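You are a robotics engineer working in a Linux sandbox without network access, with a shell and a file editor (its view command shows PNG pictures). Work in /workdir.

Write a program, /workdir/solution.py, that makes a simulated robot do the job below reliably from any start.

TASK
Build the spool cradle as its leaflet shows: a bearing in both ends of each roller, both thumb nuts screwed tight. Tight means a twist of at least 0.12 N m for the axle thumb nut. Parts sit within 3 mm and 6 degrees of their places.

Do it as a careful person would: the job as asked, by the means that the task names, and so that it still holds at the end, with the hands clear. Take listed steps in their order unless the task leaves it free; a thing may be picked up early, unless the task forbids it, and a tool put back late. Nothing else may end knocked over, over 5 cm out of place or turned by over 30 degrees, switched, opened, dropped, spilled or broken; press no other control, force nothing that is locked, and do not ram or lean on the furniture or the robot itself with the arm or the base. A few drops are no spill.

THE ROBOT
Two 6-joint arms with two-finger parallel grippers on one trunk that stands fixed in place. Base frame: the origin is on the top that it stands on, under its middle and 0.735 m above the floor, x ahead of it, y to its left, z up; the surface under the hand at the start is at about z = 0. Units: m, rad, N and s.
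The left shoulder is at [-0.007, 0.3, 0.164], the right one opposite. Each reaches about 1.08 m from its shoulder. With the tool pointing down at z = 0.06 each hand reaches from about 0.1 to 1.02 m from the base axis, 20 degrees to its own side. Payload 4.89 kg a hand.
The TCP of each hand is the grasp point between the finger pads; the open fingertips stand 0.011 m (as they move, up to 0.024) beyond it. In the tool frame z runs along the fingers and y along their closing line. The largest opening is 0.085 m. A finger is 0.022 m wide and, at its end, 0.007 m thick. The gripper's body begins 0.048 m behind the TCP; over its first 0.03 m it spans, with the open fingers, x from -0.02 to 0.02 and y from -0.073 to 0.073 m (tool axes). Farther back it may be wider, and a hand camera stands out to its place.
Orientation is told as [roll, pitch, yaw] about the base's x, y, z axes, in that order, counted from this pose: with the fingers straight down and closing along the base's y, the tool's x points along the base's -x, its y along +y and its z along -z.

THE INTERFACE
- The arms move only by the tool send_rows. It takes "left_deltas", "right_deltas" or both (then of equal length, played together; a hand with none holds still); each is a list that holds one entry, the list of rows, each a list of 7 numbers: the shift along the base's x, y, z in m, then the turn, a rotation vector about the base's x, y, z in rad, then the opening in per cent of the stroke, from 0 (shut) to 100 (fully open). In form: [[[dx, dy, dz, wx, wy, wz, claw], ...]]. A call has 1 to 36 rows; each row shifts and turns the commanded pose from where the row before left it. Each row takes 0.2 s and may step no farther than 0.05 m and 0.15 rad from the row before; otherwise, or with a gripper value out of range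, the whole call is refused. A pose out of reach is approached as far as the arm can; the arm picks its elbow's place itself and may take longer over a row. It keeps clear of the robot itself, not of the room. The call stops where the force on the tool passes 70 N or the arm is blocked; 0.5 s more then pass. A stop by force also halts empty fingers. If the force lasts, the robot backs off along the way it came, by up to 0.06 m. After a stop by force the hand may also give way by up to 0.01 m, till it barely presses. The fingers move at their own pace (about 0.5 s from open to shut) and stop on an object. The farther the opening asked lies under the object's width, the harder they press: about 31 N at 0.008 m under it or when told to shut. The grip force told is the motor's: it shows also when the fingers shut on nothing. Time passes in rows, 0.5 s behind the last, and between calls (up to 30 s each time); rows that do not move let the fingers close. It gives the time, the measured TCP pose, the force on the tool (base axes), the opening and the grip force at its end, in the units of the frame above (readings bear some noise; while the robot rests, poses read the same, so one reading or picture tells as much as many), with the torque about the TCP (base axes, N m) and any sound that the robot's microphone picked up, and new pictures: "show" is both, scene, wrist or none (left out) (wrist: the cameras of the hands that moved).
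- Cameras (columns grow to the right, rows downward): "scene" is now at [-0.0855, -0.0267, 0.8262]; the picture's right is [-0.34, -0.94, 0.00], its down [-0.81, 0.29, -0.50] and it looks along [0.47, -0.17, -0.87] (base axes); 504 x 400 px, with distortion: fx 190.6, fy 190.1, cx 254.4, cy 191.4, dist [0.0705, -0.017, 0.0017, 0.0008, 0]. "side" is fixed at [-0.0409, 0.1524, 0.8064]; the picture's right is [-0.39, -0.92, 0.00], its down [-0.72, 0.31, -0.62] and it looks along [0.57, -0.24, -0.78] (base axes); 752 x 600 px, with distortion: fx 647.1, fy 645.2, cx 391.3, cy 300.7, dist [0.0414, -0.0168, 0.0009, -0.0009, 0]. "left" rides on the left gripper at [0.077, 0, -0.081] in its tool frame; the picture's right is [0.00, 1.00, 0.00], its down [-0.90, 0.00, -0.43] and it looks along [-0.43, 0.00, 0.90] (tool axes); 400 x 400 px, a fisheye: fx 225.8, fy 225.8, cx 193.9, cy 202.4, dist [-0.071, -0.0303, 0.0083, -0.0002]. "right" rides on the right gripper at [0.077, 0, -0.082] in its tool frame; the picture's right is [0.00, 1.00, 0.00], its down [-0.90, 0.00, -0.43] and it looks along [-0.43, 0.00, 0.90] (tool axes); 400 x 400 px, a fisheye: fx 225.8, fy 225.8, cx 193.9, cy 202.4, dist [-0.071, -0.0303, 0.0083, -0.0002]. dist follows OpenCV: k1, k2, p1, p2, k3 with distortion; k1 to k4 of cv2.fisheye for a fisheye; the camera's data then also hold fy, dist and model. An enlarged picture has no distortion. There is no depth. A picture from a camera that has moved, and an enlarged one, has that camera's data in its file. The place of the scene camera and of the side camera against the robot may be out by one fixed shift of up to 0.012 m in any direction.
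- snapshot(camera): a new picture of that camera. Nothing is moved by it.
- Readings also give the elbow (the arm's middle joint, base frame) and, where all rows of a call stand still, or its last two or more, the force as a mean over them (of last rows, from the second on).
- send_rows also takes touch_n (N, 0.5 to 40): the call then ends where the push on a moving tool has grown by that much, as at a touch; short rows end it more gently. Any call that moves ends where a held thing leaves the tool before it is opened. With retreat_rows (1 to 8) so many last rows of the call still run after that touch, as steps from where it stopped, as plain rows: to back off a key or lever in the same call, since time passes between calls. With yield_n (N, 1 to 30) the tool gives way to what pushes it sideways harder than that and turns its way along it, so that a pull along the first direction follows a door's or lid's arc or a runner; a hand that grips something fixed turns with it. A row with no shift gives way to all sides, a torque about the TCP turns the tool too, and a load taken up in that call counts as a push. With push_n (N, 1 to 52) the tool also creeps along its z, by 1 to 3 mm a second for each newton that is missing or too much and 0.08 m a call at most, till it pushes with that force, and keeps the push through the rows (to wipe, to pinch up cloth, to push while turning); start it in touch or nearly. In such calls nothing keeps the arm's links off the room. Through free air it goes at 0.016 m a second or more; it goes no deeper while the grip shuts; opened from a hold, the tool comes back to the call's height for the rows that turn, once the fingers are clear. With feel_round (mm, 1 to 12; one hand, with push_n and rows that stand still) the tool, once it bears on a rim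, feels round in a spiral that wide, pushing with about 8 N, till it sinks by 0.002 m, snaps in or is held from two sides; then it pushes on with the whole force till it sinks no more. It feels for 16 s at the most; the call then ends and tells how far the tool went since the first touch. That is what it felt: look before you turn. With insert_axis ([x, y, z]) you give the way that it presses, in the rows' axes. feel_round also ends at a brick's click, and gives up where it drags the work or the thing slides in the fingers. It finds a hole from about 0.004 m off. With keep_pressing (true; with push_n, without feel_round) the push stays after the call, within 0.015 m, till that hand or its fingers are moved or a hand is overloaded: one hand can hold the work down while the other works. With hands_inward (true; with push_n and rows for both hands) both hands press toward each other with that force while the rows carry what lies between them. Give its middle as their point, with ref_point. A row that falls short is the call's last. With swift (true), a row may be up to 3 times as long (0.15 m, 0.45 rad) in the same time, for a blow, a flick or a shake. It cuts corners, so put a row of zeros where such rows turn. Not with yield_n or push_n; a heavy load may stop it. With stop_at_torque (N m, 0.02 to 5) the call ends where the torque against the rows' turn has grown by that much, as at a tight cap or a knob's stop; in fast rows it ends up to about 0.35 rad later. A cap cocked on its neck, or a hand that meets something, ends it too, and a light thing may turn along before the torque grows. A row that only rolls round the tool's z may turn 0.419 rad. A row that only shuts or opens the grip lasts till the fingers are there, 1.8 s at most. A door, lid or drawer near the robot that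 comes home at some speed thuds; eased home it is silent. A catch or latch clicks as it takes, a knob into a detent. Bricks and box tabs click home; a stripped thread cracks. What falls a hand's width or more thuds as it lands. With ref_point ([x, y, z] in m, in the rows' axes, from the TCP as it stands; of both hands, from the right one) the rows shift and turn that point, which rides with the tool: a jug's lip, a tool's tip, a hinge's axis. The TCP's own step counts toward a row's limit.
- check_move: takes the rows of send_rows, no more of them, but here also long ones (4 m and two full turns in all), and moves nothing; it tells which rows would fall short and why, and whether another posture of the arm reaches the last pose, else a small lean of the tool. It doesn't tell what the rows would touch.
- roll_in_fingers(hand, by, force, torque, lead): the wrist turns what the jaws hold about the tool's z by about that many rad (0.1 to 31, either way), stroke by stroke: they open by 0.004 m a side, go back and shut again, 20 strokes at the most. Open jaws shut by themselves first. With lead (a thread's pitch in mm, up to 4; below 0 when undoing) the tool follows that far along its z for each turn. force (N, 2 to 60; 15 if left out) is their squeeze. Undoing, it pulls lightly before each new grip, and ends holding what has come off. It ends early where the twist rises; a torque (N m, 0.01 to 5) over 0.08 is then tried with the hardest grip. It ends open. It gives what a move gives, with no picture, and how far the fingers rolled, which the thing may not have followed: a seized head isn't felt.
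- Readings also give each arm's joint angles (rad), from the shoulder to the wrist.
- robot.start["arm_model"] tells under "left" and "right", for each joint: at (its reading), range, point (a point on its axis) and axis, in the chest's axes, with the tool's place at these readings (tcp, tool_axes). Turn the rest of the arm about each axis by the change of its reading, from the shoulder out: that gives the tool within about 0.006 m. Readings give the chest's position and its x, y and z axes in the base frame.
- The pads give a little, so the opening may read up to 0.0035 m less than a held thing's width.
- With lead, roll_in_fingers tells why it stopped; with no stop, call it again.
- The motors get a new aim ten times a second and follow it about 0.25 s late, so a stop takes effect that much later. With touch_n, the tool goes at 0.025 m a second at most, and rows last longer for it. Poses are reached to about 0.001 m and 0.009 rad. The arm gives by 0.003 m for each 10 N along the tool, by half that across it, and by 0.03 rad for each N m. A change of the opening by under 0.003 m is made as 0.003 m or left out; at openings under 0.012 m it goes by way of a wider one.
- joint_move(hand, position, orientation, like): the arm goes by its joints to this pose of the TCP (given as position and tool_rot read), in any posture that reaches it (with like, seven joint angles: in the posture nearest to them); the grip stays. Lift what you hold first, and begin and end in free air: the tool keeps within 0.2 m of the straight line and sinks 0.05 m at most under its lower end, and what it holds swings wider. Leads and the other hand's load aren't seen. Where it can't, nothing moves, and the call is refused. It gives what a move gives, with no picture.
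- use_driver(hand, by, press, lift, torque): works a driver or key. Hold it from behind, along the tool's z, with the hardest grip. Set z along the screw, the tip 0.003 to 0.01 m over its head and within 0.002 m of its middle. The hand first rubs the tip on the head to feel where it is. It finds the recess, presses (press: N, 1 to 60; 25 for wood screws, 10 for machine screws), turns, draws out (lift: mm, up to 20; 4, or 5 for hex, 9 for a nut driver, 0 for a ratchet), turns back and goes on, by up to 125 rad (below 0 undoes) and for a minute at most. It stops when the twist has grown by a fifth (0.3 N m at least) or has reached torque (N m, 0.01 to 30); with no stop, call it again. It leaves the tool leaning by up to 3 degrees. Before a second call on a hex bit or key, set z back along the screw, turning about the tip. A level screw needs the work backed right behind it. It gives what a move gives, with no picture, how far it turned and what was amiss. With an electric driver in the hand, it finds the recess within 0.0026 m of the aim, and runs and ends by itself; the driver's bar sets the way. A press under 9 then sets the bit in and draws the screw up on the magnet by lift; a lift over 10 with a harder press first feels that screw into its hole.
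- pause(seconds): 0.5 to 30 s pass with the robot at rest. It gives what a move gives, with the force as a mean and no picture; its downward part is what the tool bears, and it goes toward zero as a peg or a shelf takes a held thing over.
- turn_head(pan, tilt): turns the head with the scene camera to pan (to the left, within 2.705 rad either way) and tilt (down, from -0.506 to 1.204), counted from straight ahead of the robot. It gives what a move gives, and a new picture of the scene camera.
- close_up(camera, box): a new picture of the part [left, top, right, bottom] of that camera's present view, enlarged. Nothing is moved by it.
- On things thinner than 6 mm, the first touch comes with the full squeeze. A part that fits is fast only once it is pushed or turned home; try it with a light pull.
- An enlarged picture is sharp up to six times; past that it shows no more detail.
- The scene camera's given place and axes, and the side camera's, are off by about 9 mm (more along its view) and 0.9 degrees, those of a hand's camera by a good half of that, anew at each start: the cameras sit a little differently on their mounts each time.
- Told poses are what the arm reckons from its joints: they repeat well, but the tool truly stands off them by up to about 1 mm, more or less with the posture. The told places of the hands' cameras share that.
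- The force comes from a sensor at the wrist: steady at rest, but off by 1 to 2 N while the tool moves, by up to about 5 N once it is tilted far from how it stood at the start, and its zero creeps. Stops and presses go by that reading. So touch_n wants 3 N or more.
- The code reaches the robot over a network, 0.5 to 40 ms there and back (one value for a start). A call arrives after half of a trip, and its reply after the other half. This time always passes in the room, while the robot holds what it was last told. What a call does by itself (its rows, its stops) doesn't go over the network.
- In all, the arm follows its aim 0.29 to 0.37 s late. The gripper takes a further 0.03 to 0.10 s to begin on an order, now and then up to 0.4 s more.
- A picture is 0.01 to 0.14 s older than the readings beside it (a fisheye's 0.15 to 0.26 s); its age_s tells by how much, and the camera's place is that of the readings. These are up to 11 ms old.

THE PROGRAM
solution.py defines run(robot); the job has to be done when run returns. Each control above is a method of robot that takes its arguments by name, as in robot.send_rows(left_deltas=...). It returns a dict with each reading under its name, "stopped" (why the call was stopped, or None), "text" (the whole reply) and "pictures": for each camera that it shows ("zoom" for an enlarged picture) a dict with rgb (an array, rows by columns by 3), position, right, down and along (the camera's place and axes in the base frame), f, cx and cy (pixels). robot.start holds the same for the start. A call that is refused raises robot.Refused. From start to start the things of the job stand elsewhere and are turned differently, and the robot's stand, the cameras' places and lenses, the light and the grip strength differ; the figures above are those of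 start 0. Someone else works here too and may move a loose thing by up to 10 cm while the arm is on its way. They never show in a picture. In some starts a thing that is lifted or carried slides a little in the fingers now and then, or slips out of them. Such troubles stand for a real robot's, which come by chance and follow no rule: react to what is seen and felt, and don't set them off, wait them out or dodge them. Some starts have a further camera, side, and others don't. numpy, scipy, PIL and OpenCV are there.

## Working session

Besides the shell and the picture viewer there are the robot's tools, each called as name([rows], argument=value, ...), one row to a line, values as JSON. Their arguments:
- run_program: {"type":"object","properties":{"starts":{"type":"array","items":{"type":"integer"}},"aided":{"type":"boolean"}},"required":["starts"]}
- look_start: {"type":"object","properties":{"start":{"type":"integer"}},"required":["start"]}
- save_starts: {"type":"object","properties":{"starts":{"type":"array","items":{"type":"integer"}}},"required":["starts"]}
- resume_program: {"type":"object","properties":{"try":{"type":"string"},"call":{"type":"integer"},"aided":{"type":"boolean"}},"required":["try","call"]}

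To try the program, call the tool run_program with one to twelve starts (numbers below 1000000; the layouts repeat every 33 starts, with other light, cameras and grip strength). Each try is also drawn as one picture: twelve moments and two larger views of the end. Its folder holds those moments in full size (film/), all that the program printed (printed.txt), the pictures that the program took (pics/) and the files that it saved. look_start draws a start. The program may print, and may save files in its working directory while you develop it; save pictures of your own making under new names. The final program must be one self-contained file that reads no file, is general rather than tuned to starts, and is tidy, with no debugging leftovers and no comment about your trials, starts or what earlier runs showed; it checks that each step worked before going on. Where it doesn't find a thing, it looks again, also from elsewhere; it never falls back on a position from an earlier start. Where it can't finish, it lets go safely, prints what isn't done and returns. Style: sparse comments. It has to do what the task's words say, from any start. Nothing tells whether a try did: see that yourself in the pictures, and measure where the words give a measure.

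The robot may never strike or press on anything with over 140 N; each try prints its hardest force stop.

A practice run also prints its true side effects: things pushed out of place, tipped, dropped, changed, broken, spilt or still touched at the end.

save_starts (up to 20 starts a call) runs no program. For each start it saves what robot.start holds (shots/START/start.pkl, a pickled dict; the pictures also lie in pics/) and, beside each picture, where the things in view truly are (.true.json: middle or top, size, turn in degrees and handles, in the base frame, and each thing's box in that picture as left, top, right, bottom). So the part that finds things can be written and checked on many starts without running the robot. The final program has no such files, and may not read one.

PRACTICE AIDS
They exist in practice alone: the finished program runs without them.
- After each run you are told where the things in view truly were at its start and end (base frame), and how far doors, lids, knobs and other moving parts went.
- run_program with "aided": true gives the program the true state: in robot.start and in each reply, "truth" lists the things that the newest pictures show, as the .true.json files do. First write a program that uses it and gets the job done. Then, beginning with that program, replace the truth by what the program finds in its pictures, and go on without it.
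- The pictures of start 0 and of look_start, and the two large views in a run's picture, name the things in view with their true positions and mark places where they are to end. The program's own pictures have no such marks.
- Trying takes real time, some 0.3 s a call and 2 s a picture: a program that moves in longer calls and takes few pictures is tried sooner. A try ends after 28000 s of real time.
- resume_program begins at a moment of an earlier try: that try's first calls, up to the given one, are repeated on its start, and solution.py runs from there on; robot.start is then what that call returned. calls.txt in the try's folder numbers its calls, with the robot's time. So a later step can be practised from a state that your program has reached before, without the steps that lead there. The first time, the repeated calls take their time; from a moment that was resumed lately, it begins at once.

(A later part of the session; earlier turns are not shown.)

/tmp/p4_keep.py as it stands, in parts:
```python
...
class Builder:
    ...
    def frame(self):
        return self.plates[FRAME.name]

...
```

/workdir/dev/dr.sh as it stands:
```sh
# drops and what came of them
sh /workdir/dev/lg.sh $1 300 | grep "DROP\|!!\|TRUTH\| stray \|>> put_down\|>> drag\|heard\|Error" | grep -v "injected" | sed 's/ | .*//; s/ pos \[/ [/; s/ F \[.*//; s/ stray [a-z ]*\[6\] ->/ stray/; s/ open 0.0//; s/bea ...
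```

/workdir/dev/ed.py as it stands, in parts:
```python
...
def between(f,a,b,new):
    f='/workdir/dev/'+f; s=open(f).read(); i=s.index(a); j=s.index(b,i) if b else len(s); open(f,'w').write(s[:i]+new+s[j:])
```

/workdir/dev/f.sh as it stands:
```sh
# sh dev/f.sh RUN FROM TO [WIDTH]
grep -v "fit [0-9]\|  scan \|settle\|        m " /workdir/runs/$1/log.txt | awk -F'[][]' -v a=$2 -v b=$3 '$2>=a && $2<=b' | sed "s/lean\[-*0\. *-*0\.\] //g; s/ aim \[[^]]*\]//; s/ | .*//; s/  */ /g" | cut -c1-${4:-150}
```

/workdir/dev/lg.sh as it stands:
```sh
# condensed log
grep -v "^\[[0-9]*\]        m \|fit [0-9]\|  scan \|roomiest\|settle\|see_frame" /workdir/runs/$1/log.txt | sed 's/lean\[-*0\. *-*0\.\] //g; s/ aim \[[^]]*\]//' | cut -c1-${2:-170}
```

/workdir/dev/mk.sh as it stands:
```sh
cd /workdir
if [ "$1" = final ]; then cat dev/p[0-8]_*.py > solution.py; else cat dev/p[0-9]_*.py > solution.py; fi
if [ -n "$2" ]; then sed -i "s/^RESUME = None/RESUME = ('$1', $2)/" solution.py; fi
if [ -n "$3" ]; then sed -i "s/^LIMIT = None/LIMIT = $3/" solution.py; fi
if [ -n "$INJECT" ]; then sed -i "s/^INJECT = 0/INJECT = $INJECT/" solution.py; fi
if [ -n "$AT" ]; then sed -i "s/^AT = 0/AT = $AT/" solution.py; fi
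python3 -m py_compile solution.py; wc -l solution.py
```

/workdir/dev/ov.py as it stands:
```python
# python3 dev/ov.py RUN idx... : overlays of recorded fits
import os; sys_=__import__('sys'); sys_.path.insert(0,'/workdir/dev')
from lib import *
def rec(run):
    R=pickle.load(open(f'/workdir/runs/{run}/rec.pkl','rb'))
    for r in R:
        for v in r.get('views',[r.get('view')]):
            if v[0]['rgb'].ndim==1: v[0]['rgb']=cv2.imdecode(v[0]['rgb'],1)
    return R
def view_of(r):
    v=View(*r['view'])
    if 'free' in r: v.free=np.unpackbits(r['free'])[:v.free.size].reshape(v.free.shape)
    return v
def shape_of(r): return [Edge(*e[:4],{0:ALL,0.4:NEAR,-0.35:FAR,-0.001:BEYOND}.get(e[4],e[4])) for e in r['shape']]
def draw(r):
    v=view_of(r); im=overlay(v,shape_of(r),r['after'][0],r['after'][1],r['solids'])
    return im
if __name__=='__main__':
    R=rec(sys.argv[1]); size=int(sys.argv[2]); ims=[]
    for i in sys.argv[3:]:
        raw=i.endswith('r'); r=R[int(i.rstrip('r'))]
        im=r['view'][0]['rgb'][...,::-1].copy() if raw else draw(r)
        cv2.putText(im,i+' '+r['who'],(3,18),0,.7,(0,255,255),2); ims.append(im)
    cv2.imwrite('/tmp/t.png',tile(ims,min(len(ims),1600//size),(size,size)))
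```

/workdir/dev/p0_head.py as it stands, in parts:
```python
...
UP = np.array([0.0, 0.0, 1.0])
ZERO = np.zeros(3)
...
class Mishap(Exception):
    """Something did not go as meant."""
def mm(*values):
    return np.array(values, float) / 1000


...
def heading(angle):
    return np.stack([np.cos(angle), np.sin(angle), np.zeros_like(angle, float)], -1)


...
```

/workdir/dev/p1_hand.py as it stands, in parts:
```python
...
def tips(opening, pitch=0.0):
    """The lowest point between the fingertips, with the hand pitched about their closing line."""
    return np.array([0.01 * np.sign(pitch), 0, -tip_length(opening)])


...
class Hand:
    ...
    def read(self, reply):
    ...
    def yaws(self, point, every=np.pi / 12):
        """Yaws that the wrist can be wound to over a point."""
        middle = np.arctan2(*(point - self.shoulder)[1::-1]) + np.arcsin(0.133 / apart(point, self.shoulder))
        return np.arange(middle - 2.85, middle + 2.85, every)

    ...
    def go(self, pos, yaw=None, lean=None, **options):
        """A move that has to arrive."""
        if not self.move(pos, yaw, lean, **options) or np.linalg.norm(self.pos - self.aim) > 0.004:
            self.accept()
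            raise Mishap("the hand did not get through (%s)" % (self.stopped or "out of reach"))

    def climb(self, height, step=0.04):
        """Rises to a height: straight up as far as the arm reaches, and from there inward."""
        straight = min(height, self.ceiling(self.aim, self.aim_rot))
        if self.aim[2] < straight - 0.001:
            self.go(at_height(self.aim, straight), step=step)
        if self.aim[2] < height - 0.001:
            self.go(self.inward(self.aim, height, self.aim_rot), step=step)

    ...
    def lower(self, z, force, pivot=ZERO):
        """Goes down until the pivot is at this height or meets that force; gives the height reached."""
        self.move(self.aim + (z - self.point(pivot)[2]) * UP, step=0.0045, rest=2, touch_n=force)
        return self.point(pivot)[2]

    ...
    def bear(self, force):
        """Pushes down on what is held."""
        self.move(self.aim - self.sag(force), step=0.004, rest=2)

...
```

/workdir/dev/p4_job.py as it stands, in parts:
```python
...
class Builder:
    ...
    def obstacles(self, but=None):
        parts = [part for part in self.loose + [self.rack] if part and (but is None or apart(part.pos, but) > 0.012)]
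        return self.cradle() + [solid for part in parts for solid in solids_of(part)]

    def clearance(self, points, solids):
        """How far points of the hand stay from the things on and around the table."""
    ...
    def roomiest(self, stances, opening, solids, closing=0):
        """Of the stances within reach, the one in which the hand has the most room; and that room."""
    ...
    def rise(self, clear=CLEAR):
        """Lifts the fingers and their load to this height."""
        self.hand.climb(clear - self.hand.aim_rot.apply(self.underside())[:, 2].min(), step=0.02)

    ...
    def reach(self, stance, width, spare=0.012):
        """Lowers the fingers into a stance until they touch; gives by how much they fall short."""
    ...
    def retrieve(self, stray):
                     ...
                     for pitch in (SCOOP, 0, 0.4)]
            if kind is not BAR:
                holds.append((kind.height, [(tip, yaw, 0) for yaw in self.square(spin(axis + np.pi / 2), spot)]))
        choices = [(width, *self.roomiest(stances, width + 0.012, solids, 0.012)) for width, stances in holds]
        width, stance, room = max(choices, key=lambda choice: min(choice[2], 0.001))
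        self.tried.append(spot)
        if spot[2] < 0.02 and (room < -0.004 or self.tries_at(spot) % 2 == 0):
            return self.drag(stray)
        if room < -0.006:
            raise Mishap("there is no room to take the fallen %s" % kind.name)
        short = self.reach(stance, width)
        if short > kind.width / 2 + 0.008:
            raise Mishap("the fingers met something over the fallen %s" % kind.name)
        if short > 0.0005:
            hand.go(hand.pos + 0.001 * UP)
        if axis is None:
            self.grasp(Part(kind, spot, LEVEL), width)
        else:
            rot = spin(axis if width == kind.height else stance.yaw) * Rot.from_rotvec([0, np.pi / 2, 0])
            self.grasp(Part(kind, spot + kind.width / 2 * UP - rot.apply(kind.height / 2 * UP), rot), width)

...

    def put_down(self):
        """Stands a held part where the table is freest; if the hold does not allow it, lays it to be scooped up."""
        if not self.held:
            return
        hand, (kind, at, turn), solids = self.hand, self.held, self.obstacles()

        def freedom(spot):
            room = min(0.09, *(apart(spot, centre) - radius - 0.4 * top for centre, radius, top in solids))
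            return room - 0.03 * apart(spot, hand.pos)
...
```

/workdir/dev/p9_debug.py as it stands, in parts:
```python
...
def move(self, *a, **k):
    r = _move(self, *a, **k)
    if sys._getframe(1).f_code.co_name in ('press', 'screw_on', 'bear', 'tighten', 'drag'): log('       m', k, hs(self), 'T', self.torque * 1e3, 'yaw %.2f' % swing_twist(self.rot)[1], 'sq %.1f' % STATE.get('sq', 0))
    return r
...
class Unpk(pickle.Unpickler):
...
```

resume_program(try="048_start136", call=46, aided=true)

```text
start 136: the program ran to its end; ended at 377 s after 166 calls; force stops 0; side effects: none; picture: runs/050_start136/film.png
truly, at the start (base frame, m): cradle frame middle [0.553, -0.172, 0.055], turned -16.0 degrees; sealed roller bearing middle [0.663, 0.024, 0.015], turned -162.0 degrees; sealed roller bearing middle [0.623, 0.011, 0.015], turned -162.0 degrees; sealed roller bearing middle [0.675, -0.016, 0.015], turned -162.0 degrees; sealed roller bearing middle [0.635, -0.029, 0.015], turned -162.0 degrees; flanged roller middle [0.357, -0.182, 0.036], turned 32.0 degrees; axle spacer middle [0.455, -0.158, 0.004], turned 56.0 degrees; brace bar middle [0.692, -0.069, 0.051], turned -162.0 degrees; flanged roller middle [0.247, 0.029, 0.036], turned 4.0 degrees; axle spacer middle [0.461, -0.045, 0.004], turned -91.0 degrees; brace bar middle [0.652, -0.082, 0.051], turned -162.0 degrees; cradle cheek middle [0.528, -0.025, 0.004], turned 94.0 degrees; axle thumb nut middle [0.353, 0.053, 0.007], turned 125.0 degrees; axle thumb nut middle [0.22, -0.218, 0.007], turned -177.0 degrees; spool cradle leaflet middle [0.517, -0.356, 0.133], turned -174.0 degrees; bearing rack middle [0.658, -0.029, 0.011], turned -162.0 degrees
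truly, at the end (base frame, m): cradle frame middle [0.554, -0.172, 0.055], turned -16.0 degrees; sealed roller bearing middle [0.663, 0.024, 0.015], turned -162.0 degrees; sealed roller bearing middle [0.623, 0.011, 0.015], turned -162.0 degrees; sealed roller bearing middle [0.675, -0.016, 0.015], turned -162.0 degrees; sealed roller bearing middle [0.635, -0.029, 0.015], turned -162.0 degrees; flanged roller middle [0.357, -0.182, 0.036], turned 32.0 degrees; axle spacer middle [0.455, -0.158, 0.004], turned 56.0 degrees; brace bar middle [0.535, -0.182, 0.054], turned -101.0 degrees; flanged roller middle [0.247, 0.029, 0.036], turned 4.0 degrees; axle spacer middle [0.461, -0.045, 0.004], turned -91.0 degrees; brace bar middle [0.564, -0.191, 0.054], turned -65.0 degrees; cradle cheek middle [0.528, -0.025, 0.004], turned 94.0 degrees; axle thumb nut middle [0.353, 0.053, 0.007], turned 125.0 degrees; axle thumb nut middle [0.22, -0.218, 0.007], turned -177.0 degrees; spool cradle leaflet middle [0.517, -0.358, 0.133], turned -174.0 degrees; bearing rack middle [0.658, -0.029, 0.011], turned -162.0 degrees
Stopped: 'limit'
Not fitted: bearing, bearing, roller, roller, bearing, bearing, spacer, spacer, cheek, thumb nut, thumb nut
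```

```bash
cd /workdir; sh dev/f.sh 050_start136 46 330 170 | grep -v "survey\|see_frame\|feel_seat\|muster\|suspects\|see_stray\|0.0940 4\|room [12][0-9]\.\|retrieve" | cut -c1-130 | head -60
```

```text
[46] >> recover brace bar [ 15. -15. 8.] 2
[46] >> put_down
[58] TRUTH bar[692 -69 51]/0 bar[ 527 -252 6]/90
[71] stray brace bar [6] -> (brace bar [ 527.4 -251. 0. ] 0.1187) 
[71] roomiest [[ 549.9 -248.3 1.5], -3.0229, 0.8000] room -37.4
[71] roomiest [[ 549.9 -248.3 1.5], -3.0229, 0] room -24.1
[71] roomiest [[ 549.9 -248.3 1.5], 0.1187, 0.4000] room -28.5
[71] >> drag (brace bar [ 527.4 -251. 0. ] 0.1187)
[71] roomiest [[ 554.5 -247.7 12. ], -1.5545, 0] room -3.6
[73] lower 0.0270 5 [ 0. 0. -23.7] -> 0.0268 pos [ 554. -247.7 50.5] F [-0.4 -0.4 -0.1] open 0.0 
[75] lower 0.0050 4 [ 0. 0. -23.7] -> 0.0113 pos [ 554.5 -248.2 35. ] F [0.1 0. 0.8] open 0.0 stopped in row
[80] lower 0.0050 4 [ 0. 0. -23.7] -> 0.0117 pos [ 553.4 -240.9 35.4] F [-0.2 0.4 1.1] open 0.0 stopped in row
[85] lower 0.0050 4 [ 0. 0. -23.7] -> 0.0114 pos [ 552.8 -233.5 35.1] F [0.8 0.1 0.1] open 0.0 stopped in row
[90] lower 0.0050 4 [ 0. 0. -23.7] -> 0.0112 pos [ 551.9 -227. 34.9] F [-0.2 0.2 0.9] open 0.0 stopped in row
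[94] >> put_down
[107] TRUTH bar[692 -69 51]/0 bar[ 522 -221 6]/90
[120] stray brace bar [6] -> (brace bar [ 523.2 -220.1 0. ] 0.1187) 
[120] roomiest [[ 514.2 -221.2 1.5], -3.0229, 0.8000] room -12.4
[120] roomiest [[ 487.1 -224.4 1.5], -3.0229, 0] room 0.7
[120] roomiest [[ 500.6 -222.8 1.5], -3.0229, 0.4000] room -3.8
[123] lower 0.0015 5 [ 0. 0. -23.7] -> 0.0020 pos [ 486.8 -224.9 25.7] F [ 0.1 -0.6 -0.3] open 23.6 
[125] grasp (brace bar [ 568.4 -214.7 6. ] lean[ 10.7 -89.4] yaw-173.2) 0.0120 -> None open 12.0
[125] >> put_down
[130] lower 0.0002 4 [-36.7 0. -20.6] -> 0.0059 pos [ 184.8 -111.6 26.6] F [ 0.1 -0.1 0.1] open 11.6 stopped in row
[146] TRUTH bar[692 -69 51]/0 bar[ 219 -101 6]/90
[159] stray brace bar [6] -> (brace bar [ 219.4 -100.1 0. ] 0.3086) 
[162] lower 0.0015 5 [ 10. 0. -23.7] -> 0.0019 pos [237.3 -94.8 25.6] F [ 1.1 -0.8 0.8] open 24.0 
[163] grasp (brace bar [ 176. -113.9 6. ] lean[-27.3 85.7] yaw17.7) 0.0120 -> None open 11.6
[163] >> put_down
[167] lower 0.0395 4 [ 1.1 0. -27.1] -> 0.0457 pos [344.5 -41.5 64.4] F [-0.2 -0.4 1.2] open 11.6 stopped in row
[170] >> mount brace bar [ 15. -15. 8.]
[170] roomiest [[340. -60. 57.], -1.5565, 0] room 54.7
[172] roomiest [[339.4 -60.4 57. ], -1.5579, 0] room 54.9
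[174] lower 0.0570 5 [ 0. 0. -23.7] -> 0.0574 pos [338.7 -60.9 81.1] F [ 0.1 0.3 -0.1] open 23.6 
[178] grasp (brace bar [339.4 -60.3 0. ] yaw-103.9) 0.0120 -> None open 12.0
[180] carry [ 564.1 -189.5 8. ] -3.0371 -> None pos [ 472.7 -137. 119.5] F [ 0. -0.3 -1. ] open 12.0 
[185] see_held -> None (brace bar [ 0.3 -0.1 -81. ] lean[-0.1 0. ] yaw-15.1) open 12.0
[187] lower 0.0040 8 [ 0.3 -0.1 -81. ] -> 0.0080 pos [ 564.7 -189.6 89. ] F [-0.5 1.3 6.6] open 12.0 
[190] >> mount brace bar [-15. -15. 8.]
[190] roomiest [[692.7 -68.5 62. ], -1.5077, 0] room 42.0
[192] roomiest [[693.1 -68.4 62. ], -1.5073, 0] room 42.0
[194] lower 0.0620 5 [ 0. 0. -23.7] -> 0.0624 pos [693.4 -68.4 86.1] F [0.4 0. 0.3] open 23.6 
[198] grasp (brace bar [693.1 -68. 5. ] yaw0.0) 0.0120 -> None open 12.0
[198] roomiest [[ 535.4 -181.3 65. ], -0.4357, 0] room 5.0
[200] carry [ 535.4 -181.3 8. ] -0.4357 -> None pos [ 605.4 -131.5 124.9] F [ 0.2 0. -0.7] open 11.6 
[205] see_held -> None (brace bar [ 0.1 0.1 -80.3] lean[0.1 0.1] yaw85.9) open 11.6
[207] lower 0.0040 8 [ 0.1 0.1 -80.3] -> 0.0080 pos [ 536.3 -181.1 88.3] F [0.3 0.4 0.7] open 11.6 stopped in row
[210] >> put_down
[212] END frame[ 554 -172 55]/0 bearing[663 24 15]/0 bearing[623 11 15]/0 bearing[675 -16 15]/0 bearing[635 -29 15]/0 roller[ 357 
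```

```bash
cd /workdir; cat > /tmp/e.py <<'E'
import sys; sys.path.insert(0,'/workdir/dev'); from ed import *
F='p4_job.py'
sub(F,'''        if room < -0.006:
            raise Mishap("there is no room to move the fallen %s" % kind.name)
        pivot, strokes = tips(0, stance.pitch), 4 if rolls else 1
        self.reach(stance._replace(spot=stance.spot + 0.015 * UP), 0, 0)
''','''        if room < -0.006 or self.reach(stance._replace(spot=stance.spot + 0.015 * UP), 0, 0) > 0.002:
            raise Mishap("there is no room to move the fallen %s" % kind.name)
        pivot, strokes = tips(0, stance.pitch), 4 if rolls else 1
''')
E
python3 /tmp/e.py; awk 'length>120' dev/p[0-4]_*.py;  AT=162 sh dev/mk.sh 048_start139 148 4
```

```text
1600 solution.py
```

resume_program(try="048_start139", call=162, aided=true)

```text
start 139: the program ran to its end; ended at 769 s after 309 calls; force stops 0; side effects: none; picture: runs/051_start139/film.png
truly, at the start (base frame, m): cradle frame middle [0.421, -0.166, 0.055], turned 46.0 degrees; sealed roller bearing middle [0.655, 0.014, 0.015], turned -176.0 degrees; sealed roller bearing middle [0.613, 0.012, 0.015], turned -176.0 degrees; sealed roller bearing middle [0.658, -0.027, 0.015], turned -176.0 degrees; sealed roller bearing middle [0.616, -0.03, 0.015], turned -176.0 degrees; flanged roller middle [0.177, -0.176, 0.036], turned 151.0 degrees; axle spacer middle [0.274, -0.028, 0.004], turned -130.0 degrees; brace bar middle [0.662, -0.083, 0.051], turned -176.0 degrees; flanged roller middle [0.496, -0.054, 0.036], turned -115.0 degrees; axle spacer middle [0.341, 0.001, 0.004], turned 114.0 degrees; brace bar middle [0.62, -0.086, 0.051], turned -176.0 degrees; cradle cheek middle [0.504,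 0.021, 0.004], turned -3.0 degrees; axle thumb nut middle [0.241, -0.164, 0.007], turned -163.0 degrees; axle thumb nut middle [0.345, -0.044, 0.007], turned -28.0 degrees; spool cradle leaflet middle [0.392, -0.406, 0.133], turned 163.0 degrees; bearing rack middle [0.637, -0.036, 0.011], turned -176.0 degrees
truly, at the end (base frame, m): 
Stopped: 'limit'
Not fitted: roller, roller, bearing, bearing, spacer, spacer, cheek, thumb nut, thumb nut
```

```bash
cd /workdir; sh dev/f.sh 051_start139 162 400 170 | grep -v "see_frame\|feel_seat\|muster\|suspects\|see_stray\|0.1040 4\|10\. \], .* room 5.0\|retrieve" | cut -c1-120 | head -50; AT=304 sh dev/mk.sh 048_start140 291 6
```

```text
[162] >> recover bearing [-44. 10. 11.] 2
[162] >> put_down
[174] TRUTH 
[174] survey [6] -> [6] (frame [ 420. -164. 0.] yaw48.0)(rack [634. -36. 0.] yaw-177.0)thumb nut[344. -44.] thumb nut[ 2
[182] roomiest [[575. -54. 1.5], -3.1411, 0] room 2.4
[193] stray bearing [6] -> (bearing [ 387.9 -172.9 8. ] None) 
[193] roomiest [[ 387.9 -172.9 9.5], -0.8384, 0] room -6.4
[193] roomiest [[ 387.9 -172.9 9.5], 1.7796, 0.6000] room -8.9
[193] >> drag (bearing [ 387.9 -172.9 8. ] None)
[193] roomiest [[ 387.9 -172.9 15. ], 1.7796, 0.5000] room -10.8
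[193] !! there is no room to move the fallen bearing pos [388.4 -97.6 152.5] F [-0.1 -0.2 -0.4] open 60.1 
[193] >> recover bearing [-44. 10. 11.] 1
[193] >> put_down
[206] TRUTH 
[206] survey [6] -> [6] (frame [ 420. -164. 0.] yaw48.0)(rack [634. -36. 0.] yaw-177.0)thumb nut[344. -44.] thumb nut[ 2
[214] roomiest [[575. -54. 1.5], -3.1411, 0] room 2.4
[216] roomiest None room -inf
[216] roomiest [[ 581. -349. 1.5], 1.2925, 0.6000] room -2.1
[228] stray bearing [6] -> (bearing [ 387.8 -173.2 8. ] None) 
[228] roomiest [[ 387.8 -173.2 9.5], -0.8387, 0] room -6.6
[228] roomiest [[ 387.8 -173.2 9.5], 1.7793, 0.6000] room -9.1
[228] >> drag (bearing [ 387.8 -173.2 8. ] None)
[228] roomiest [[ 387.8 -173.2 15. ], 1.7793, 0.5000] room -10.5
[228] !! there is no room to move the fallen bearing pos [385.4 -93.1 153.2] F [ 0. -0.6 -0.4] open 60.1 
[228] >> recover bearing [-44. 10. 11.] 2
[228] >> put_down
[241] TRUTH 
[241] survey [6] -> [6] (frame [ 420. -164. 0.] yaw48.0)(rack [634. -36. 0.] yaw-177.0)thumb nut[344. -44.] thumb nut[ 2
[249] roomiest [[576. -54. 1.5], -3.1403, 0] room 1.5
[251] roomiest None room -inf
[251] roomiest [[ 567. -344. 1.5], 1.2848, 0.6000] room -1.4
[263] stray bearing [6] -> (bearing [ 388.1 -172.9 8. ] None) 
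[263] roomiest [[ 388.1 -172.9 9.5], -0.8382, 0] room -6.1
[263] roomiest [[ 388.1 -172.9 9.5], 1.7798, 0.6000] room -10.0
[263] >> drag (bearing [ 388.1 -172.9 8. ] None)
[263] roomiest [[ 388.1 -172.9 15. ], 1.7798, 0.5000] room -9.9
[263] !! there is no room to move the fallen bearing pos [384. -92.7 152.8] F [-0.2 -0.3 0. ] open 60.3 
[263] >> recover bearing [-44. 10. 11.] 3
[263] >> put_down
[276] TRUTH 
[276] survey [6] -> [6] (frame [ 420. -164. 0.] yaw48.0)(rack [634. -36. 0.] yaw-177.0)thumb nut[344. -44.] thumb nut[ 2
[284] roomiest [[576. -53. 1.5], -3.1391, 0] room 1.2
[292] >> mount bearing [-44. 10. 11.]
[292] roomiest [[654.8 14.4 10. ], -1.6919, 0] room 4.8
[294] roomiest [[654.8 14.2 10. ], -1.6922, 0] room 4.7
[296] lower 0.0100 5 [ 0. 0. -23.7] -> 0.0103 pos [654.5 14. 34. ] F [-0.3 -0.3 0. ] open 34.1 
[299] grasp (bearing [654.9 14.3 11. ] yaw0.0) 0.0220 -> None open 21.6
[299] roomiest [[ 382.9 -189.7 101. ], -2.6927, 0] room 18.9
[301] carry [ 382.9 -189.7 11. ] -2.6927 -> None pos [604.1 -24. 59.7] F [0.2 0.1 0. ] open 21.6 
[306] see_held -> None (bearing [ 0.8 0. -23.7] yaw96.9) open 21.6
1600 solution.py
```

resume_program(try="048_start140", call=304, aided=true)

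```text
start 140: the program ran to its end; ended at 697 s after 115 calls; force stops 0; side effects: none; picture: runs/052_start140/film.png
truly, at the start (base frame, m): cradle frame middle [0.499, -0.093, 0.055], turned 105.0 degrees; sealed roller bearing middle [0.7, -0.062, 0.015], turned 147.0 degrees; sealed roller bearing middle [0.665, -0.039, 0.015], turned 147.0 degrees; sealed roller bearing middle [0.677, -0.097, 0.015], turned 147.0 degrees; sealed roller bearing middle [0.642, -0.074, 0.015], turned 147.0 degrees; flanged roller middle [0.241, -0.126, 0.036], turned -41.0 degrees; axle spacer middle [0.56, 0.055, 0.004], turned 169.0 degrees; brace bar middle [0.647, -0.144, 0.051], turned 147.0 degrees; flanged roller middle [0.207, 0.002, 0.036], turned -98.0 degrees; axle spacer middle [0.483, 0.073, 0.004], turned 143.0 degrees; brace bar middle [0.612, -0.121, 0.051], turned 147.0 degrees; cradle cheek middle [0.37, -0.033, 0.004], turned -104.0 degrees; axle thumb nut middle [0.232, -0.201, 0.007], turned -105.0 degrees; axle thumb nut middle [0.342, 0.106, 0.007], turned -172.0 degrees; spool cradle leaflet middle [0.535, -0.357, 0.133], turned -168.0 degrees; bearing rack middle [0.656, -0.091, 0.011], turned 147.0 degrees
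truly, at the end (base frame, m): cradle frame middle [0.5, -0.096, 0.055], turned 104.0 degrees; sealed roller bearing middle [0.7, -0.062, 0.015], turned 147.0 degrees; sealed roller bearing middle [0.665, -0.039, 0.015], turned 147.0 degrees; sealed roller bearing middle [0.501, -0.141, 0.015], turned 135.0 degrees; sealed roller bearing middle [0.479, -0.055, 0.015], turned 156.0 degrees; flanged roller middle [0.479, -0.056, 0.047], turned -5.0 degrees; axle spacer middle [0.56, 0.055, 0.004], turned 169.0 degrees; brace bar middle [0.518, -0.106, 0.054], turned 172.0 degrees; flanged roller middle [0.501, -0.14, 0.047], turned 109.0 degrees; axle spacer middle [0.483, 0.073, 0.004], turned 143.0 degrees; brace bar middle [0.51, -0.077, 0.054], turned 89.0 degrees; cradle cheek middle [0.37, -0.033, 0.004], turned -105.0 degrees; axle thumb nut middle [0.232, -0.201, 0.007], turned -105.0 degrees; axle thumb nut middle [0.342, 0.106, 0.007], turned -172.0 degrees; spool cradle leaflet middle [0.535, -0.357, 0.133], turned -168.0 degrees; bearing rack middle [0.656, -0.091, 0.011], turned 147.0 degrees
Stopped: 'limit'
Not fitted: bearing, bearing, spacer, spacer, cheek, thumb nut, thumb nut
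```

```bash
cd /workdir; sh dev/dr.sh 052_start140 130 | head -30
```

```text
[304] >> put_down
[317] TRUTH [700 -62 15]/0 [665 -39 15]/0 [ 501 -141 15]/0 [479 -55 15]/0 roller[479 -56 47]/0 roller[345 -1 23]/83
[335] stray (roller [348. -1.7 0. ] 0.3800) 
[338] >> put_down
[358] TRUTH [700 -62 15]/0 [665 -39 15]/0 [ 501 -141 15]/0 [479 -55 15]/0 roller[479 -56 47]/0 roller[217 -4 19]/90
[371] stray (roller [219.1 -0.3 0. ] 0.9500) 
[375] >> put_down
[395] TRUTH [700 -62 15]/0 [665 -39 15]/0 [ 501 -141 15]/0 [479 -55 15]/0 roller[479 -56 47]/0 roller[240 20 36]/0
[417] >> put_down
```

```bash
cd /workdir; cat dev/lib.py | head -30; cat > dev/t40.py <<'E'
import sys; sys.path.insert(0,'/workdir/dev')
import os; os.chdir('/tmp')
src=''.join(open('/workdir/dev/'+f).read() for f in ('p0_head.py','p1_hand.py','p2_see.py','p3_kit.py','p4_job.py','p9_debug.py'))
exec(src)
STATE['robot']=None
def load(run,call):
    b=Builder.__new__(Builder); STATE['builder']=b
    b.__dict__.update(Unpk(open('/workdir/runs/%s/state_%d.pkl'%(run,call),'rb')).load()); return b
if __name__=='__main__':
    b=load('048_start139',148); spot=mm(387.9,-172.9,8); top=spot+0.007*UP
    print('in frame',b.frame.rot.inv().apply(spot-b.frame.pos)*1e3)
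    solids=[s for s in b.obstacles(but=spot) if s[2]>0.011]
    for a in np.arange(12)*np.pi/6:
        way=0.044*heading(a)
        rooms=[b.clearance(spot+s*way[None],solids) for s in (.25,.5,1,1.4)]
        passed=[(c-s*way,r,h) for c,r,h in solids if h>top[2] for s in np.linspace(0,1,7)]
        print('%4.0f'%np.degrees(a),np.array(rooms)*1e3,[round(1e3*b.roomiest([(top,y,p) for y in b.hand.yaws(spot)],0,passed)[1],1) for p in (0,.5,.8,-.35,-.6)])
E
python3 dev/t40.py
```

```text
import pickle,sys,glob
for f in sorted(glob.glob('/workdir/dev/p[0-8]_*.py')): exec(compile(open(f).read(),f,'exec'))
from tile import tile
np.set_printoptions(precision=2, suppress=True, linewidth=170)
def overlay(view,shape,pos,rot,solids=(),im=None,col=(0,255,255)):
    if im is None: im=np.clip(view.rgb[...,::-1],0,255).astype('u1').copy()
    for e in shape:
        s=view.shown(e,pos,rot,solids)
        for u in view.project(pos+rot.apply(e.points))[s]: cv2.circle(im,tuple((u*16).astype(int).tolist()),10,col,-1,cv2.LINE_AA,4)
    return im
class Fake: pass
def load(path):
    D,T=pickle.load(open(path,'rb'))
    cam=Camera.__new__(Camera); told=Camera.axes_of(D[0][2])
    cam.mount=np.r_[told.inv().apply(D[0][2]['position']-D[0][3]),np.zeros(5)]
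    def views(ds): return [View(d[2],d[3],Camera.axes_of(d[2]),-d[5][0] if len(d)>5 else np.arctan2(d[3][1]-.42,d[3][0]-.06)+.2,cam.mount) for d in ds]
    g=lambda n:[t for t in T if n in t['name']]
    return D,g,cam,views
in frame [-28.2  18.2   8. ]
   0 [16.6  8.2  3.5  1.9] [np.float64(-14.4), np.float64(-16.3), np.float64(-15.9), np.float64(-16.7), np.float64(-15.5)]
  30 [21.  18.9 11.7  4.7] [np.float64(-10.8), np.float64(-10.2), np.float64(-11.1), np.float64(-12.1), np.float64(-8.8)]
  60 [24.6 30.  24.  15.2] [np.float64(-8.5), np.float64(-8.7), np.float64(-9.8), np.float64(-10.2), np.float64(-6.8)]
  90 [24.5 35.4 45.1 47.1] [np.float64(-7.1), np.float64(-10.2), np.float64(-7.3), np.float64(-8.4), np.float64(-4.2)]
 120 [22.6 32.6 53.7 62.2] [np.float64(-6.6), np.float64(-7.2), np.float64(-7.3), np.float64(-6.8), np.float64(-3.2)]
 150 [19.  27.3 47.2 64. ] [np.float64(-5.9), np.float64(-7.2), np.float64(-7.3), np.float64(-7.5), np.float64(-6.8)]
 180 [14.1 20.  38.5 55. ] [np.float64(-6.3), np.float64(-8.3), np.float64(-7.3), np.float64(-9.5), np.float64(-5.9)]
 210 [ 8.4 11.2 29.4 46.2] [np.float64(-7.7), np.float64(-9.1), np.float64(-9.3), np.float64(-10.4), np.float64(-9.1)]
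 240 [ 3.5  2.3 23.  40.5] [np.float64(-8.1), np.float64(-9.7), np.float64(-9.8), np.float64(-10.9), np.float64(-9.3)]
 270 [ 3.9  3.1 23.4 40.8] [np.float64(-9.0), np.float64(-10.0), np.float64(-9.9), np.float64(-11.3), np.float64(-9.5)]
 300 [ 9.  12.2 17.6 30.6] [np.float64(-12.5), np.float64(-12.3), np.float64(-9.7), np.float64(-11.2), np.float64(-10.3)]
 330 [14.6  4.9  0.6 17.3] [np.float64(-15.7), np.float64(-16.0), np.float64(-16.5), np.float64(-17.2), np.float64(-16.4)]
```

```bash
cd /workdir; cat > /tmp/e.py <<'E'
import sys; sys.path.insert(0,'/workdir/dev'); from ed import *
F='p4_job.py'
between(F,'        stances = [(top + share * kind.height * slides[0], yaw, pitch)','        passed = [','''        shifts = [0.4 * kind.width * way / np.linalg.norm(way)] if axis is None else 0.3 * kind.height * slides
        stances = [(top + shift, yaw, pitch) for pitch, shift, yaw in product(
            [0] if rolls else [0, 0.5, -0.5], [ZERO, *shifts], hand.yaws(spot))]
''')
E
python3 /tmp/e.py; awk 'length>120' dev/p[0-4]_*.py;  AT=162 sh dev/mk.sh 048_start139 148 4
```

```text
1601 solution.py
```

resume_program(try="048_start139", call=162, aided=true)

```text
start 139: the program ran to its end; ended at 580 s after 181 calls; force stops 0; side effects: none; picture: runs/053_start139/film.png
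truly, at the start (base frame, m): cradle frame middle [0.421, -0.166, 0.055], turned 46.0 degrees; sealed roller bearing middle [0.655, 0.014, 0.015], turned -176.0 degrees; sealed roller bearing middle [0.613, 0.012, 0.015], turned -176.0 degrees; sealed roller bearing middle [0.658, -0.027, 0.015], turned -176.0 degrees; sealed roller bearing middle [0.616, -0.03, 0.015], turned -176.0 degrees; flanged roller middle [0.177, -0.176, 0.036], turned 151.0 degrees; axle spacer middle [0.274, -0.028, 0.004], turned -130.0 degrees; brace bar middle [0.662, -0.083, 0.051], turned -176.0 degrees; flanged roller middle [0.496, -0.054, 0.036], turned -115.0 degrees; axle spacer middle [0.341, 0.001, 0.004], turned 114.0 degrees; brace bar middle [0.62, -0.086, 0.051], turned -176.0 degrees; cradle cheek middle [0.504, 0.021, 0.004], turned -3.0 degrees; axle thumb nut middle [0.241, -0.164, 0.007], turned -163.0 degrees; axle thumb nut middle [0.345, -0.044, 0.007], turned -28.0 degrees; spool cradle leaflet middle [0.392, -0.406, 0.133], turned 163.0 degrees; bearing rack middle [0.637, -0.036, 0.011], turned -176.0 degrees
truly, at the end (base frame, m): 
Stopped: 'limit'
Not fitted: roller, roller, bearing, bearing, spacer, spacer, cheek, thumb nut, thumb nut
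```

```bash
cd /workdir; sh dev/f.sh 053_start139 162 400 170 | grep -v "see_frame\|feel_seat\|muster\|suspects\|see_stray\|0.1040 4\|10\. \], .* room 5.0\|retrieve" | cut -c1-120 | head -36
```

```text
[162] >> recover bearing [-44. 10. 11.] 2
[162] >> put_down
[174] TRUTH 
[174] survey [6] -> [6] (frame [ 420. -164. 0.] yaw48.0)(rack [634. -36. 0.] yaw-177.0)thumb nut[344. -44.] thumb nut[ 2
[182] roomiest [[575. -54. 1.5], -3.1411, 0] room 2.4
[184] roomiest None room -inf
[184] roomiest [[ 580. -349. 1.5], 1.2917, 0.6000] room -2.4
[196] stray bearing [6] -> (bearing [ 387.8 -172.9 8. ] None) 
[196] roomiest [[ 387.8 -172.9 9.5], -0.8384, 0] room -7.0
[196] roomiest [[ 387.8 -172.9 9.5], 1.7796, 0.6000] room -9.1
[196] >> drag (bearing [ 387.8 -172.9 8. ] None)
[196] roomiest [[ 387.8 -164.1 15. ], -0.8384, -0.5000] room 3.1
[199] lower 0.0300 5 [-10. 0. -23.7] -> 0.0297 pos [ 386.2 -162.8 55.3] F [-1.9 -0.6 -0.8] open 0.0 
[201] lower 0.0080 4 [-10. 0. -23.7] -> 0.0155 pos [ 386.2 -162.9 41.1] F [-1.1 -0.9 0.1] open 0.0 stopped in row
[205] >> put_down
[218] TRUTH 
[218] survey [6] -> [6] (frame [ 420. -164. 0.] yaw48.0)(rack [634. -36. 0.] yaw-177.0)thumb nut[344. -44.] thumb nut[ 2
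[226] roomiest [[576. -54. 1.5], -3.1403, 0] room 1.5
[228] roomiest None room -inf
[228] roomiest [[ 581. -349. 1.5], 1.2925, 0.6000] room -2.1
[240] stray bearing [6] -> (bearing [ 382.3 -156.6 0. ] 2.4150) 
[240] roomiest [[ 382.3 -156.6 2. ], -0.7266, 0.8000] room -16.4
[240] roomiest [[ 382.3 -156.6 2. ], -0.7266, 0] room -10.7
[240] roomiest [[ 382.3 -156.6 2. ], -0.7266, 0.4000] room -15.7
[240] roomiest [[ 382.3 -156.6 2. ], -2.2974, 0] room -10.3
[240] >> drag (bearing [ 382.3 -156.6 0. ] 2.4150)
[240] roomiest [[ 380.8 -155.2 22. ], -3.7084, 0.5000] room 8.6
[244] lower 0.0370 5 [ 10. 0. -23.7] -> 0.0369 pos [ 378.6 -154.4 62.5] F [-1.4 0.1 -1. ] open 0.0 
[246] lower 0.0150 4 [ 10. 0. -23.7] -> 0.0152 pos [ 378.9 -154.5 40.8] F [-1.4 0. -1.1] open 0.0 
[247] >> put_down
[260] TRUTH 
[260] survey [6] -> [6] (frame [ 420. -164. 0.] yaw48.0)(rack [634. -36. 0.] yaw-177.0)thumb nut[344. -44.] thumb nut[ 2
[268] roomiest [[575. -54. 1.5], -3.1411, 0] room 2.4
[289] stray bearing [6] -> (bearing [ 382.2 -156.9 0. ] 2.4150) 
[289] roomiest [[ 382.2 -156.9 2. ], -0.7266, 0.8000] room -14.8
[289] roomiest [[ 382.2 -156.9 2. ], -0.7266, 0] room -11.2
```

```bash
cd /workdir; sh dev/f.sh 053_start139 228 400 170 | grep "see_stray\|!!\|>> \|lower" | cut -c1-120 | head -24; grep "fit.*recognise" runs/053_start139/log.txt | awk -F'[][]' '$2>=238 && $2<=240' | cut -c1-60; i=$(grep "fit.*recognise" runs/053_start139/log.txt | awk -F'[][]' '$2==240' | awk '{print $3}' | tail -1); python3 dev/ov.py 053_start139 500 ${i}r $i
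```

```text
[236] lower 0.1040 4 [ 0. 0. -23.7] -> 0.1042 pos [ 384.5 -190.3 127.9] F [-0.2 -0.2 -0.3] open 10.9 
[240] see_stray bearing [ 380. -152. 0.] -> [(bearing [ 382.3 -156.6 0. ] 2.4150), 0.9416] 
[240] >> retrieve (bearing [ 382.3 -156.6 0. ] 2.4150)
[240] >> drag (bearing [ 382.3 -156.6 0. ] 2.4150)
[244] lower 0.0370 5 [ 10. 0. -23.7] -> 0.0369 pos [ 378.6 -154.4 62.5] F [-1.4 0.1 -1. ] open 0.0 
[246] lower 0.0150 4 [ 10. 0. -23.7] -> 0.0152 pos [ 378.9 -154.5 40.8] F [-1.4 0. -1.1] open 0.0 
[247] >> put_down
[275] lower 0.1040 4 [ 0. 0. -23.7] -> 0.1042 pos [ 383.8 -189.8 127.9] F [ 0. -0.3 0.1] open 10.9 
[279] see_stray bearing [ 386. -160. 0.] -> [(bearing [ 382.2 -156.9 0. ] 2.4150), 0.9117] 
[281] see_stray bearing [690. -66. 0.] -> [(bearing [686.9 -70.6 0. ] 0.1050), 0.4621] 
[283] see_stray bearing [274. -28. 0.] -> [(bearing [274.8 -24.9 0. ] 2.8350), 0.6402] 
[285] see_stray bearing [ 368. -210. 0.] -> [(bearing [ 367.3 -208.4 0. ] 0.8400), 0.5553] 
[287] see_stray bearing [ 432. -204. 0.] -> [(bearing [ 424.3 -189.3 0. ] 0.8400), 0.4973] 
[289] see_stray bearing [574. -8. 0.] -> [(bearing [579.4 -1.8 0. ] 1.4700), 0.5184] 
[289] >> retrieve (bearing [ 382.2 -156.9 0. ] 2.4150)
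[289] >> drag (bearing [ 382.2 -156.9 0. ] 2.4150)
[292] lower 0.0370 5 [ 10. 0. -23.7] -> 0.0375 pos [ 378.7 -154.4 63.1] F [-1.7 0. -0.7] open 0.0 
[294] lower 0.0150 4 [ 10. 0. -23.7] -> 0.0149 pos [ 378.5 -154.6 40.5] F [-1.8 0. -0.6] open 0.0 
[295] >> put_down
[295] >> mount bearing [-44. 10. 11.]
[299] lower 0.0100 5 [ 0. 0. -23.7] -> 0.0098 pos [655.2 14.2 33.5] F [0.2 0. 0. ] open 34.1 
[313] lower 0.0980 13 [ 0.6 0. -22.3] -> 0.1059 pos [ 384.9 -188.9 128.2] F [ 0.1 0.6 -1. ] open 21.6 stopped in row
[323] lower 0.0740 5 [ 0. 0. -23.7] -> 0.1131 pos [ 384.1 -190.3 136.8] F [0. 0.6 1.6] open 13.5 stopped in row
[334] lower 0.0140 5 [ 10. 0. -23.7] -> 0.0786 pos [ 378.9 -189.2 103.8] F [-2. 1.3 -0.6] open 13.5 stopped in row
[240]      fit 21 recognise moved [ 0.3 -0.2  0. ] [0. 0. 0.
```

View /tmp/t.png

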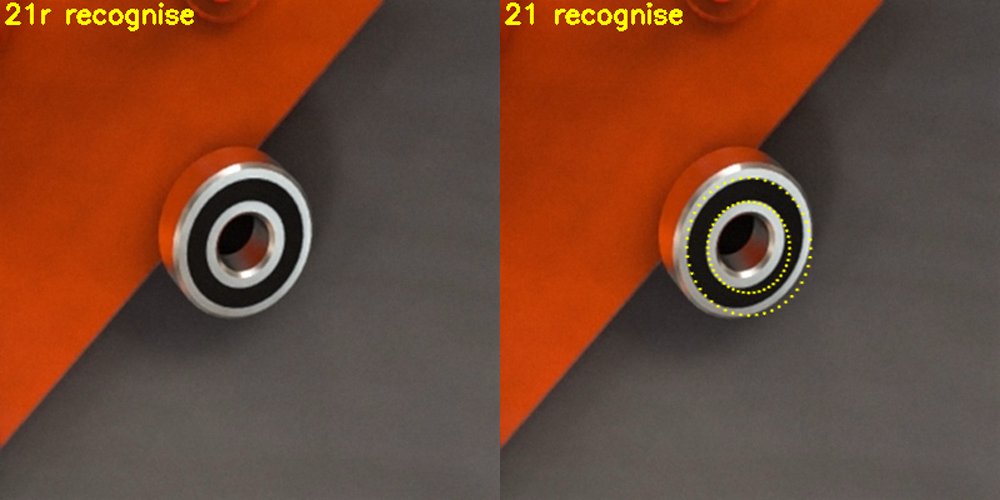

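```bash
cd /workdir; cat > /tmp/e.py <<'E'
import sys; sys.path.insert(0,'/workdir/dev'); from ed import *
F='p4_job.py'
between(F,'        pivot, strokes = tips(0, stance.pitch), 4','    def put_down(self):','''        pivot = tips(0, stance.pitch)
        for share in np.arange(4) / 4:
            hand.go(stance.spot + share * way + 0.015 * UP, pivot=pivot)
            if not spot[2] + 0.004 < hand.lower(spot[2] + 0.003, 4, pivot) < top[2] + 0.012:
                break
            hand.bear(5)
            hand.move(hand.aim + way / (2 if rolls else 4), step=0.004, rest=2, touch_n=15)
            hand.climb(hand.aim[2] + 0.01, step=0.004)
        self.rise()

''')
E
python3 /tmp/e.py; awk 'length>120' dev/p[0-4]_*.py;  AT=162 sh dev/mk.sh 048_start139 148 4
```

```text
1601 solution.py
```

resume_program(try="048_start139", call=162, aided=true)

```text
start 139: the program ran to its end; ended at 640 s after 212 calls; force stops 0; side effects: none; picture: runs/054_start139/film.png
truly, at the start (base frame, m): cradle frame middle [0.421, -0.166, 0.055], turned 46.0 degrees; sealed roller bearing middle [0.655, 0.014, 0.015], turned -176.0 degrees; sealed roller bearing middle [0.613, 0.012, 0.015], turned -176.0 degrees; sealed roller bearing middle [0.658, -0.027, 0.015], turned -176.0 degrees; sealed roller bearing middle [0.616, -0.03, 0.015], turned -176.0 degrees; flanged roller middle [0.177, -0.176, 0.036], turned 151.0 degrees; axle spacer middle [0.274, -0.028, 0.004], turned -130.0 degrees; brace bar middle [0.662, -0.083, 0.051], turned -176.0 degrees; flanged roller middle [0.496, -0.054, 0.036], turned -115.0 degrees; axle spacer middle [0.341, 0.001, 0.004], turned 114.0 degrees; brace bar middle [0.62, -0.086, 0.051], turned -176.0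 degrees; cradle cheek middle [0.504, 0.021, 0.004], turned -3.0 degrees; axle thumb nut middle [0.241, -0.164, 0.007], turned -163.0 degrees; axle thumb nut middle [0.345, -0.044, 0.007], turned -28.0 degrees; spool cradle leaflet middle [0.392, -0.406, 0.133], turned 163.0 degrees; bearing rack middle [0.637, -0.036, 0.011], turned -176.0 degrees
truly, at the end (base frame, m): 
Stopped: 'limit'
Not fitted: roller, roller, bearing, bearing, spacer, spacer, cheek, thumb nut, thumb nut
```

```bash
cd /workdir; sh dev/f.sh 054_start139 162 400 170 | grep -v "survey\|see_frame\|feel_seat\|muster\|suspects\|see_stray\|0.1040 4\|10\. \], .* room 5.0\|retrieve" | cut -c1-120 | head -36
```

```text
[162] >> recover bearing [-44. 10. 11.] 2
[162] >> put_down
[174] TRUTH 
[182] roomiest [[576. -54. 1.5], -3.1403, 0] room 1.5
[184] roomiest None room -inf
[184] roomiest [[ 581. -350. 1.5], 1.2917, 0.6000] room -2.9
[196] stray bearing [6] -> (bearing [ 387.8 -172.9 8. ] None) 
[196] roomiest [[ 387.8 -172.9 9.5], -0.8384, 0] room -6.8
[196] roomiest [[ 387.8 -172.9 9.5], 1.7796, 0.6000] room -9.0
[196] >> drag (bearing [ 387.8 -172.9 8. ] None)
[196] roomiest [[ 387.8 -164.1 15. ], -0.8384, -0.5000] room 3.0
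[199] lower 0.0300 5 [-10. 0. -23.7] -> 0.0291 pos [ 386.1 -162.9 54.7] F [-1.6 -0.3 -1. ] open 0.0 
[201] lower 0.0110 4 [-10. 0. -23.7] -> 0.0155 pos [ 386.3 -163.2 41.1] F [-1.3 -0.4 -0.3] open 0.0 stopped in row
[206] lower 0.0110 4 [-10. 0. -23.7] -> 0.0129 pos [ 386.3 -151.4 38.5] F [-1.5 -0.4 -0.6] open 0.0 stopped in row
[211] lower 0.0110 4 [-10. 0. -23.7] -> 0.0110 pos [ 385.8 -140.5 36.6] F [-1.5 -0.2 -0.2] open 0.0 
[212] >> put_down
[225] TRUTH 
[233] roomiest [[575. -53. 1.5], -3.1398, 0] room 2.1
[235] roomiest [[ 388. -154. 1.5], -1.3430, 0] room -7.9
[235] roomiest [[ 388. -154. 1.5], -3.6992, 0.6000] room -4.6
[237] roomiest None room -inf
[237] roomiest [[ 581. -350. 1.5], 1.2917, 0.6000] room -2.9
[249] stray bearing [6] -> (bearing [ 382.8 -157.2 0. ] 2.4150) 
[249] roomiest [[ 382.8 -157.2 2. ], -0.7266, 0.8000] room -15.5
[249] roomiest [[ 382.8 -157.2 2. ], -0.7266, 0] room -11.3
[249] roomiest [[ 382.8 -157.2 2. ], -0.7266, 0.4000] room -14.5
[249] roomiest [[ 382.8 -157.2 2. ], -2.2974, 0] room -12.9
[249] >> drag (bearing [ 382.8 -157.2 0. ] 2.4150)
[249] roomiest [[ 381.2 -155.8 22. ], -3.7085, 0.5000] room 10.4
[253] lower 0.0370 5 [ 10. 0. -23.7] -> 0.0372 pos [ 379. -154.9 62.8] F [-1.7 -0.1 -0.6] open 0.0 
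[255] lower 0.0030 4 [ 10. 0. -23.7] -> 0.0109 pos [ 379. -155.1 36.5] F [-2.2 -0.3 -0.4] open 0.0 stopped in row
[260] lower 0.0030 4 [ 10. 0. -23.7] -> 0.0046 pos [ 370.7 -147.5 30.2] F [-1.6 0. -0.4] open 0.0 stopped in row
[265] lower 0.0030 4 [ 10. 0. -23.7] -> 0.0040 pos [ 362.8 -139.9 29.6] F [-1.4 0.2 -0.9] open 0.0 
[266] >> put_down
[279] TRUTH 
[287] roomiest [[575. -54. 1.5], -3.1411, 0] room 2.4
```

```bash
cd /workdir; sh dev/f.sh 054_start139 279 400 170 | grep "see_stray\|!!\|>> \|lower\| stray\|muster\|grasp" | cut -c1-120 | head -24; i=$(grep "fit.*recognise" runs/054_start139/log.txt | awk -F'[][]' '$2>279 && $2<310' | awk '{print $3}' | tail -7 | sed 's/$/r/'); echo $i;  python3 dev/ov.py 054_start139 220 $i
```

```text
[299] lower 0.1040 4 [ 0. 0. -23.7] -> 0.1039 pos [ 386.4 -191.9 127.6] F [ 0.1 -0.4 -0.2] open 10.9 
[300] muster bearing [-44. 10. 11.] -> False 
[303] see_stray bearing [ 382. -158. 0.] -> [(bearing [ 382. -156.4 0. ] None), 0.8897] 
[305] see_stray bearing [690. -72. 0.] -> [(bearing [686.9 -66.6 0. ] 0.1050), 0.4631] 
[307] see_stray bearing [ 398. -144. 0.] -> [(bearing [ 383.4 -157.1 0. ] 2.6250), 0.9035] 
[309] see_stray bearing [ 412. -226. 0.] -> [(bearing [ 415.9 -221.4 0. ] 2.4150), 0.4927] 
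[311] see_stray bearing [698. 78. 0.] -> [(bearing [684.2 90.3 0. ] 1.5750), 0.4641] 
[313] see_stray bearing [ 464. -174. 0.] -> [(bearing [ 449.4 -168.6 0. ] 1.4700), 0.4606] 
[315] see_stray bearing [ 432. -202. 0.] -> [(bearing [ 430.5 -189.7 0. ] 1.2600), 0.5186] 
[315] stray bearing [6] -> (bearing [ 382. -156.4 0. ] None) 
[315] >> retrieve (bearing [ 382. -156.4 0. ] None)
[315] >> drag (bearing [ 382. -156.4 0. ] None)
[319] lower 0.0220 5 [ 10. 0. -23.7] -> 0.0218 pos [ 375.3 -147.8 47.4] F [-1.8 0. -0.9] open 0.0 
[321] lower 0.0030 4 [ 10. 0. -23.7] -> 0.0071 pos [ 375.1 -148. 32.7] F [-2.3 0.2 -0.1] open 0.0 stopped in row
[326] lower 0.0030 4 [ 10. 0. -23.7] -> 0.0031 pos [ 370.1 -138.3 28.7] F [-2.3 0.3 -0.9] open 0.0 
[327] >> put_down
[327] >> mount bearing [-44. 10. 11.]
[331] lower 0.0100 5 [ 0. 0. -23.7] -> 0.0103 pos [655. 13.7 34. ] F [-0.1 0.1 0.4] open 34.1 
[335] grasp (bearing [654.7 14.4 11. ] yaw0.0) 0.0220 -> None open 21.6
[346] lower 0.0980 13 [ 0.4 0. -23. ] -> 0.1055 pos [ 387.1 -191.8 128.5] F [-0.2 0.1 -2. ] open 20.3 stopped in row
[355] lower 0.0740 5 [ 0. 0. -23.7] -> 0.1130 pos [ 385.9 -193.5 136.7] F [-0.3 0. 0.8] open 13.5 stopped in row
[366] lower 0.0140 5 [ 10. 0. -23.7] -> 0.0782 pos [ 380.6 -194.3 103.4] F [-1.9 1.2 -0.5] open 13.3 stopped in row
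[372] >> put_down
28r 29r 30r 34r 35r 36r 37r
```

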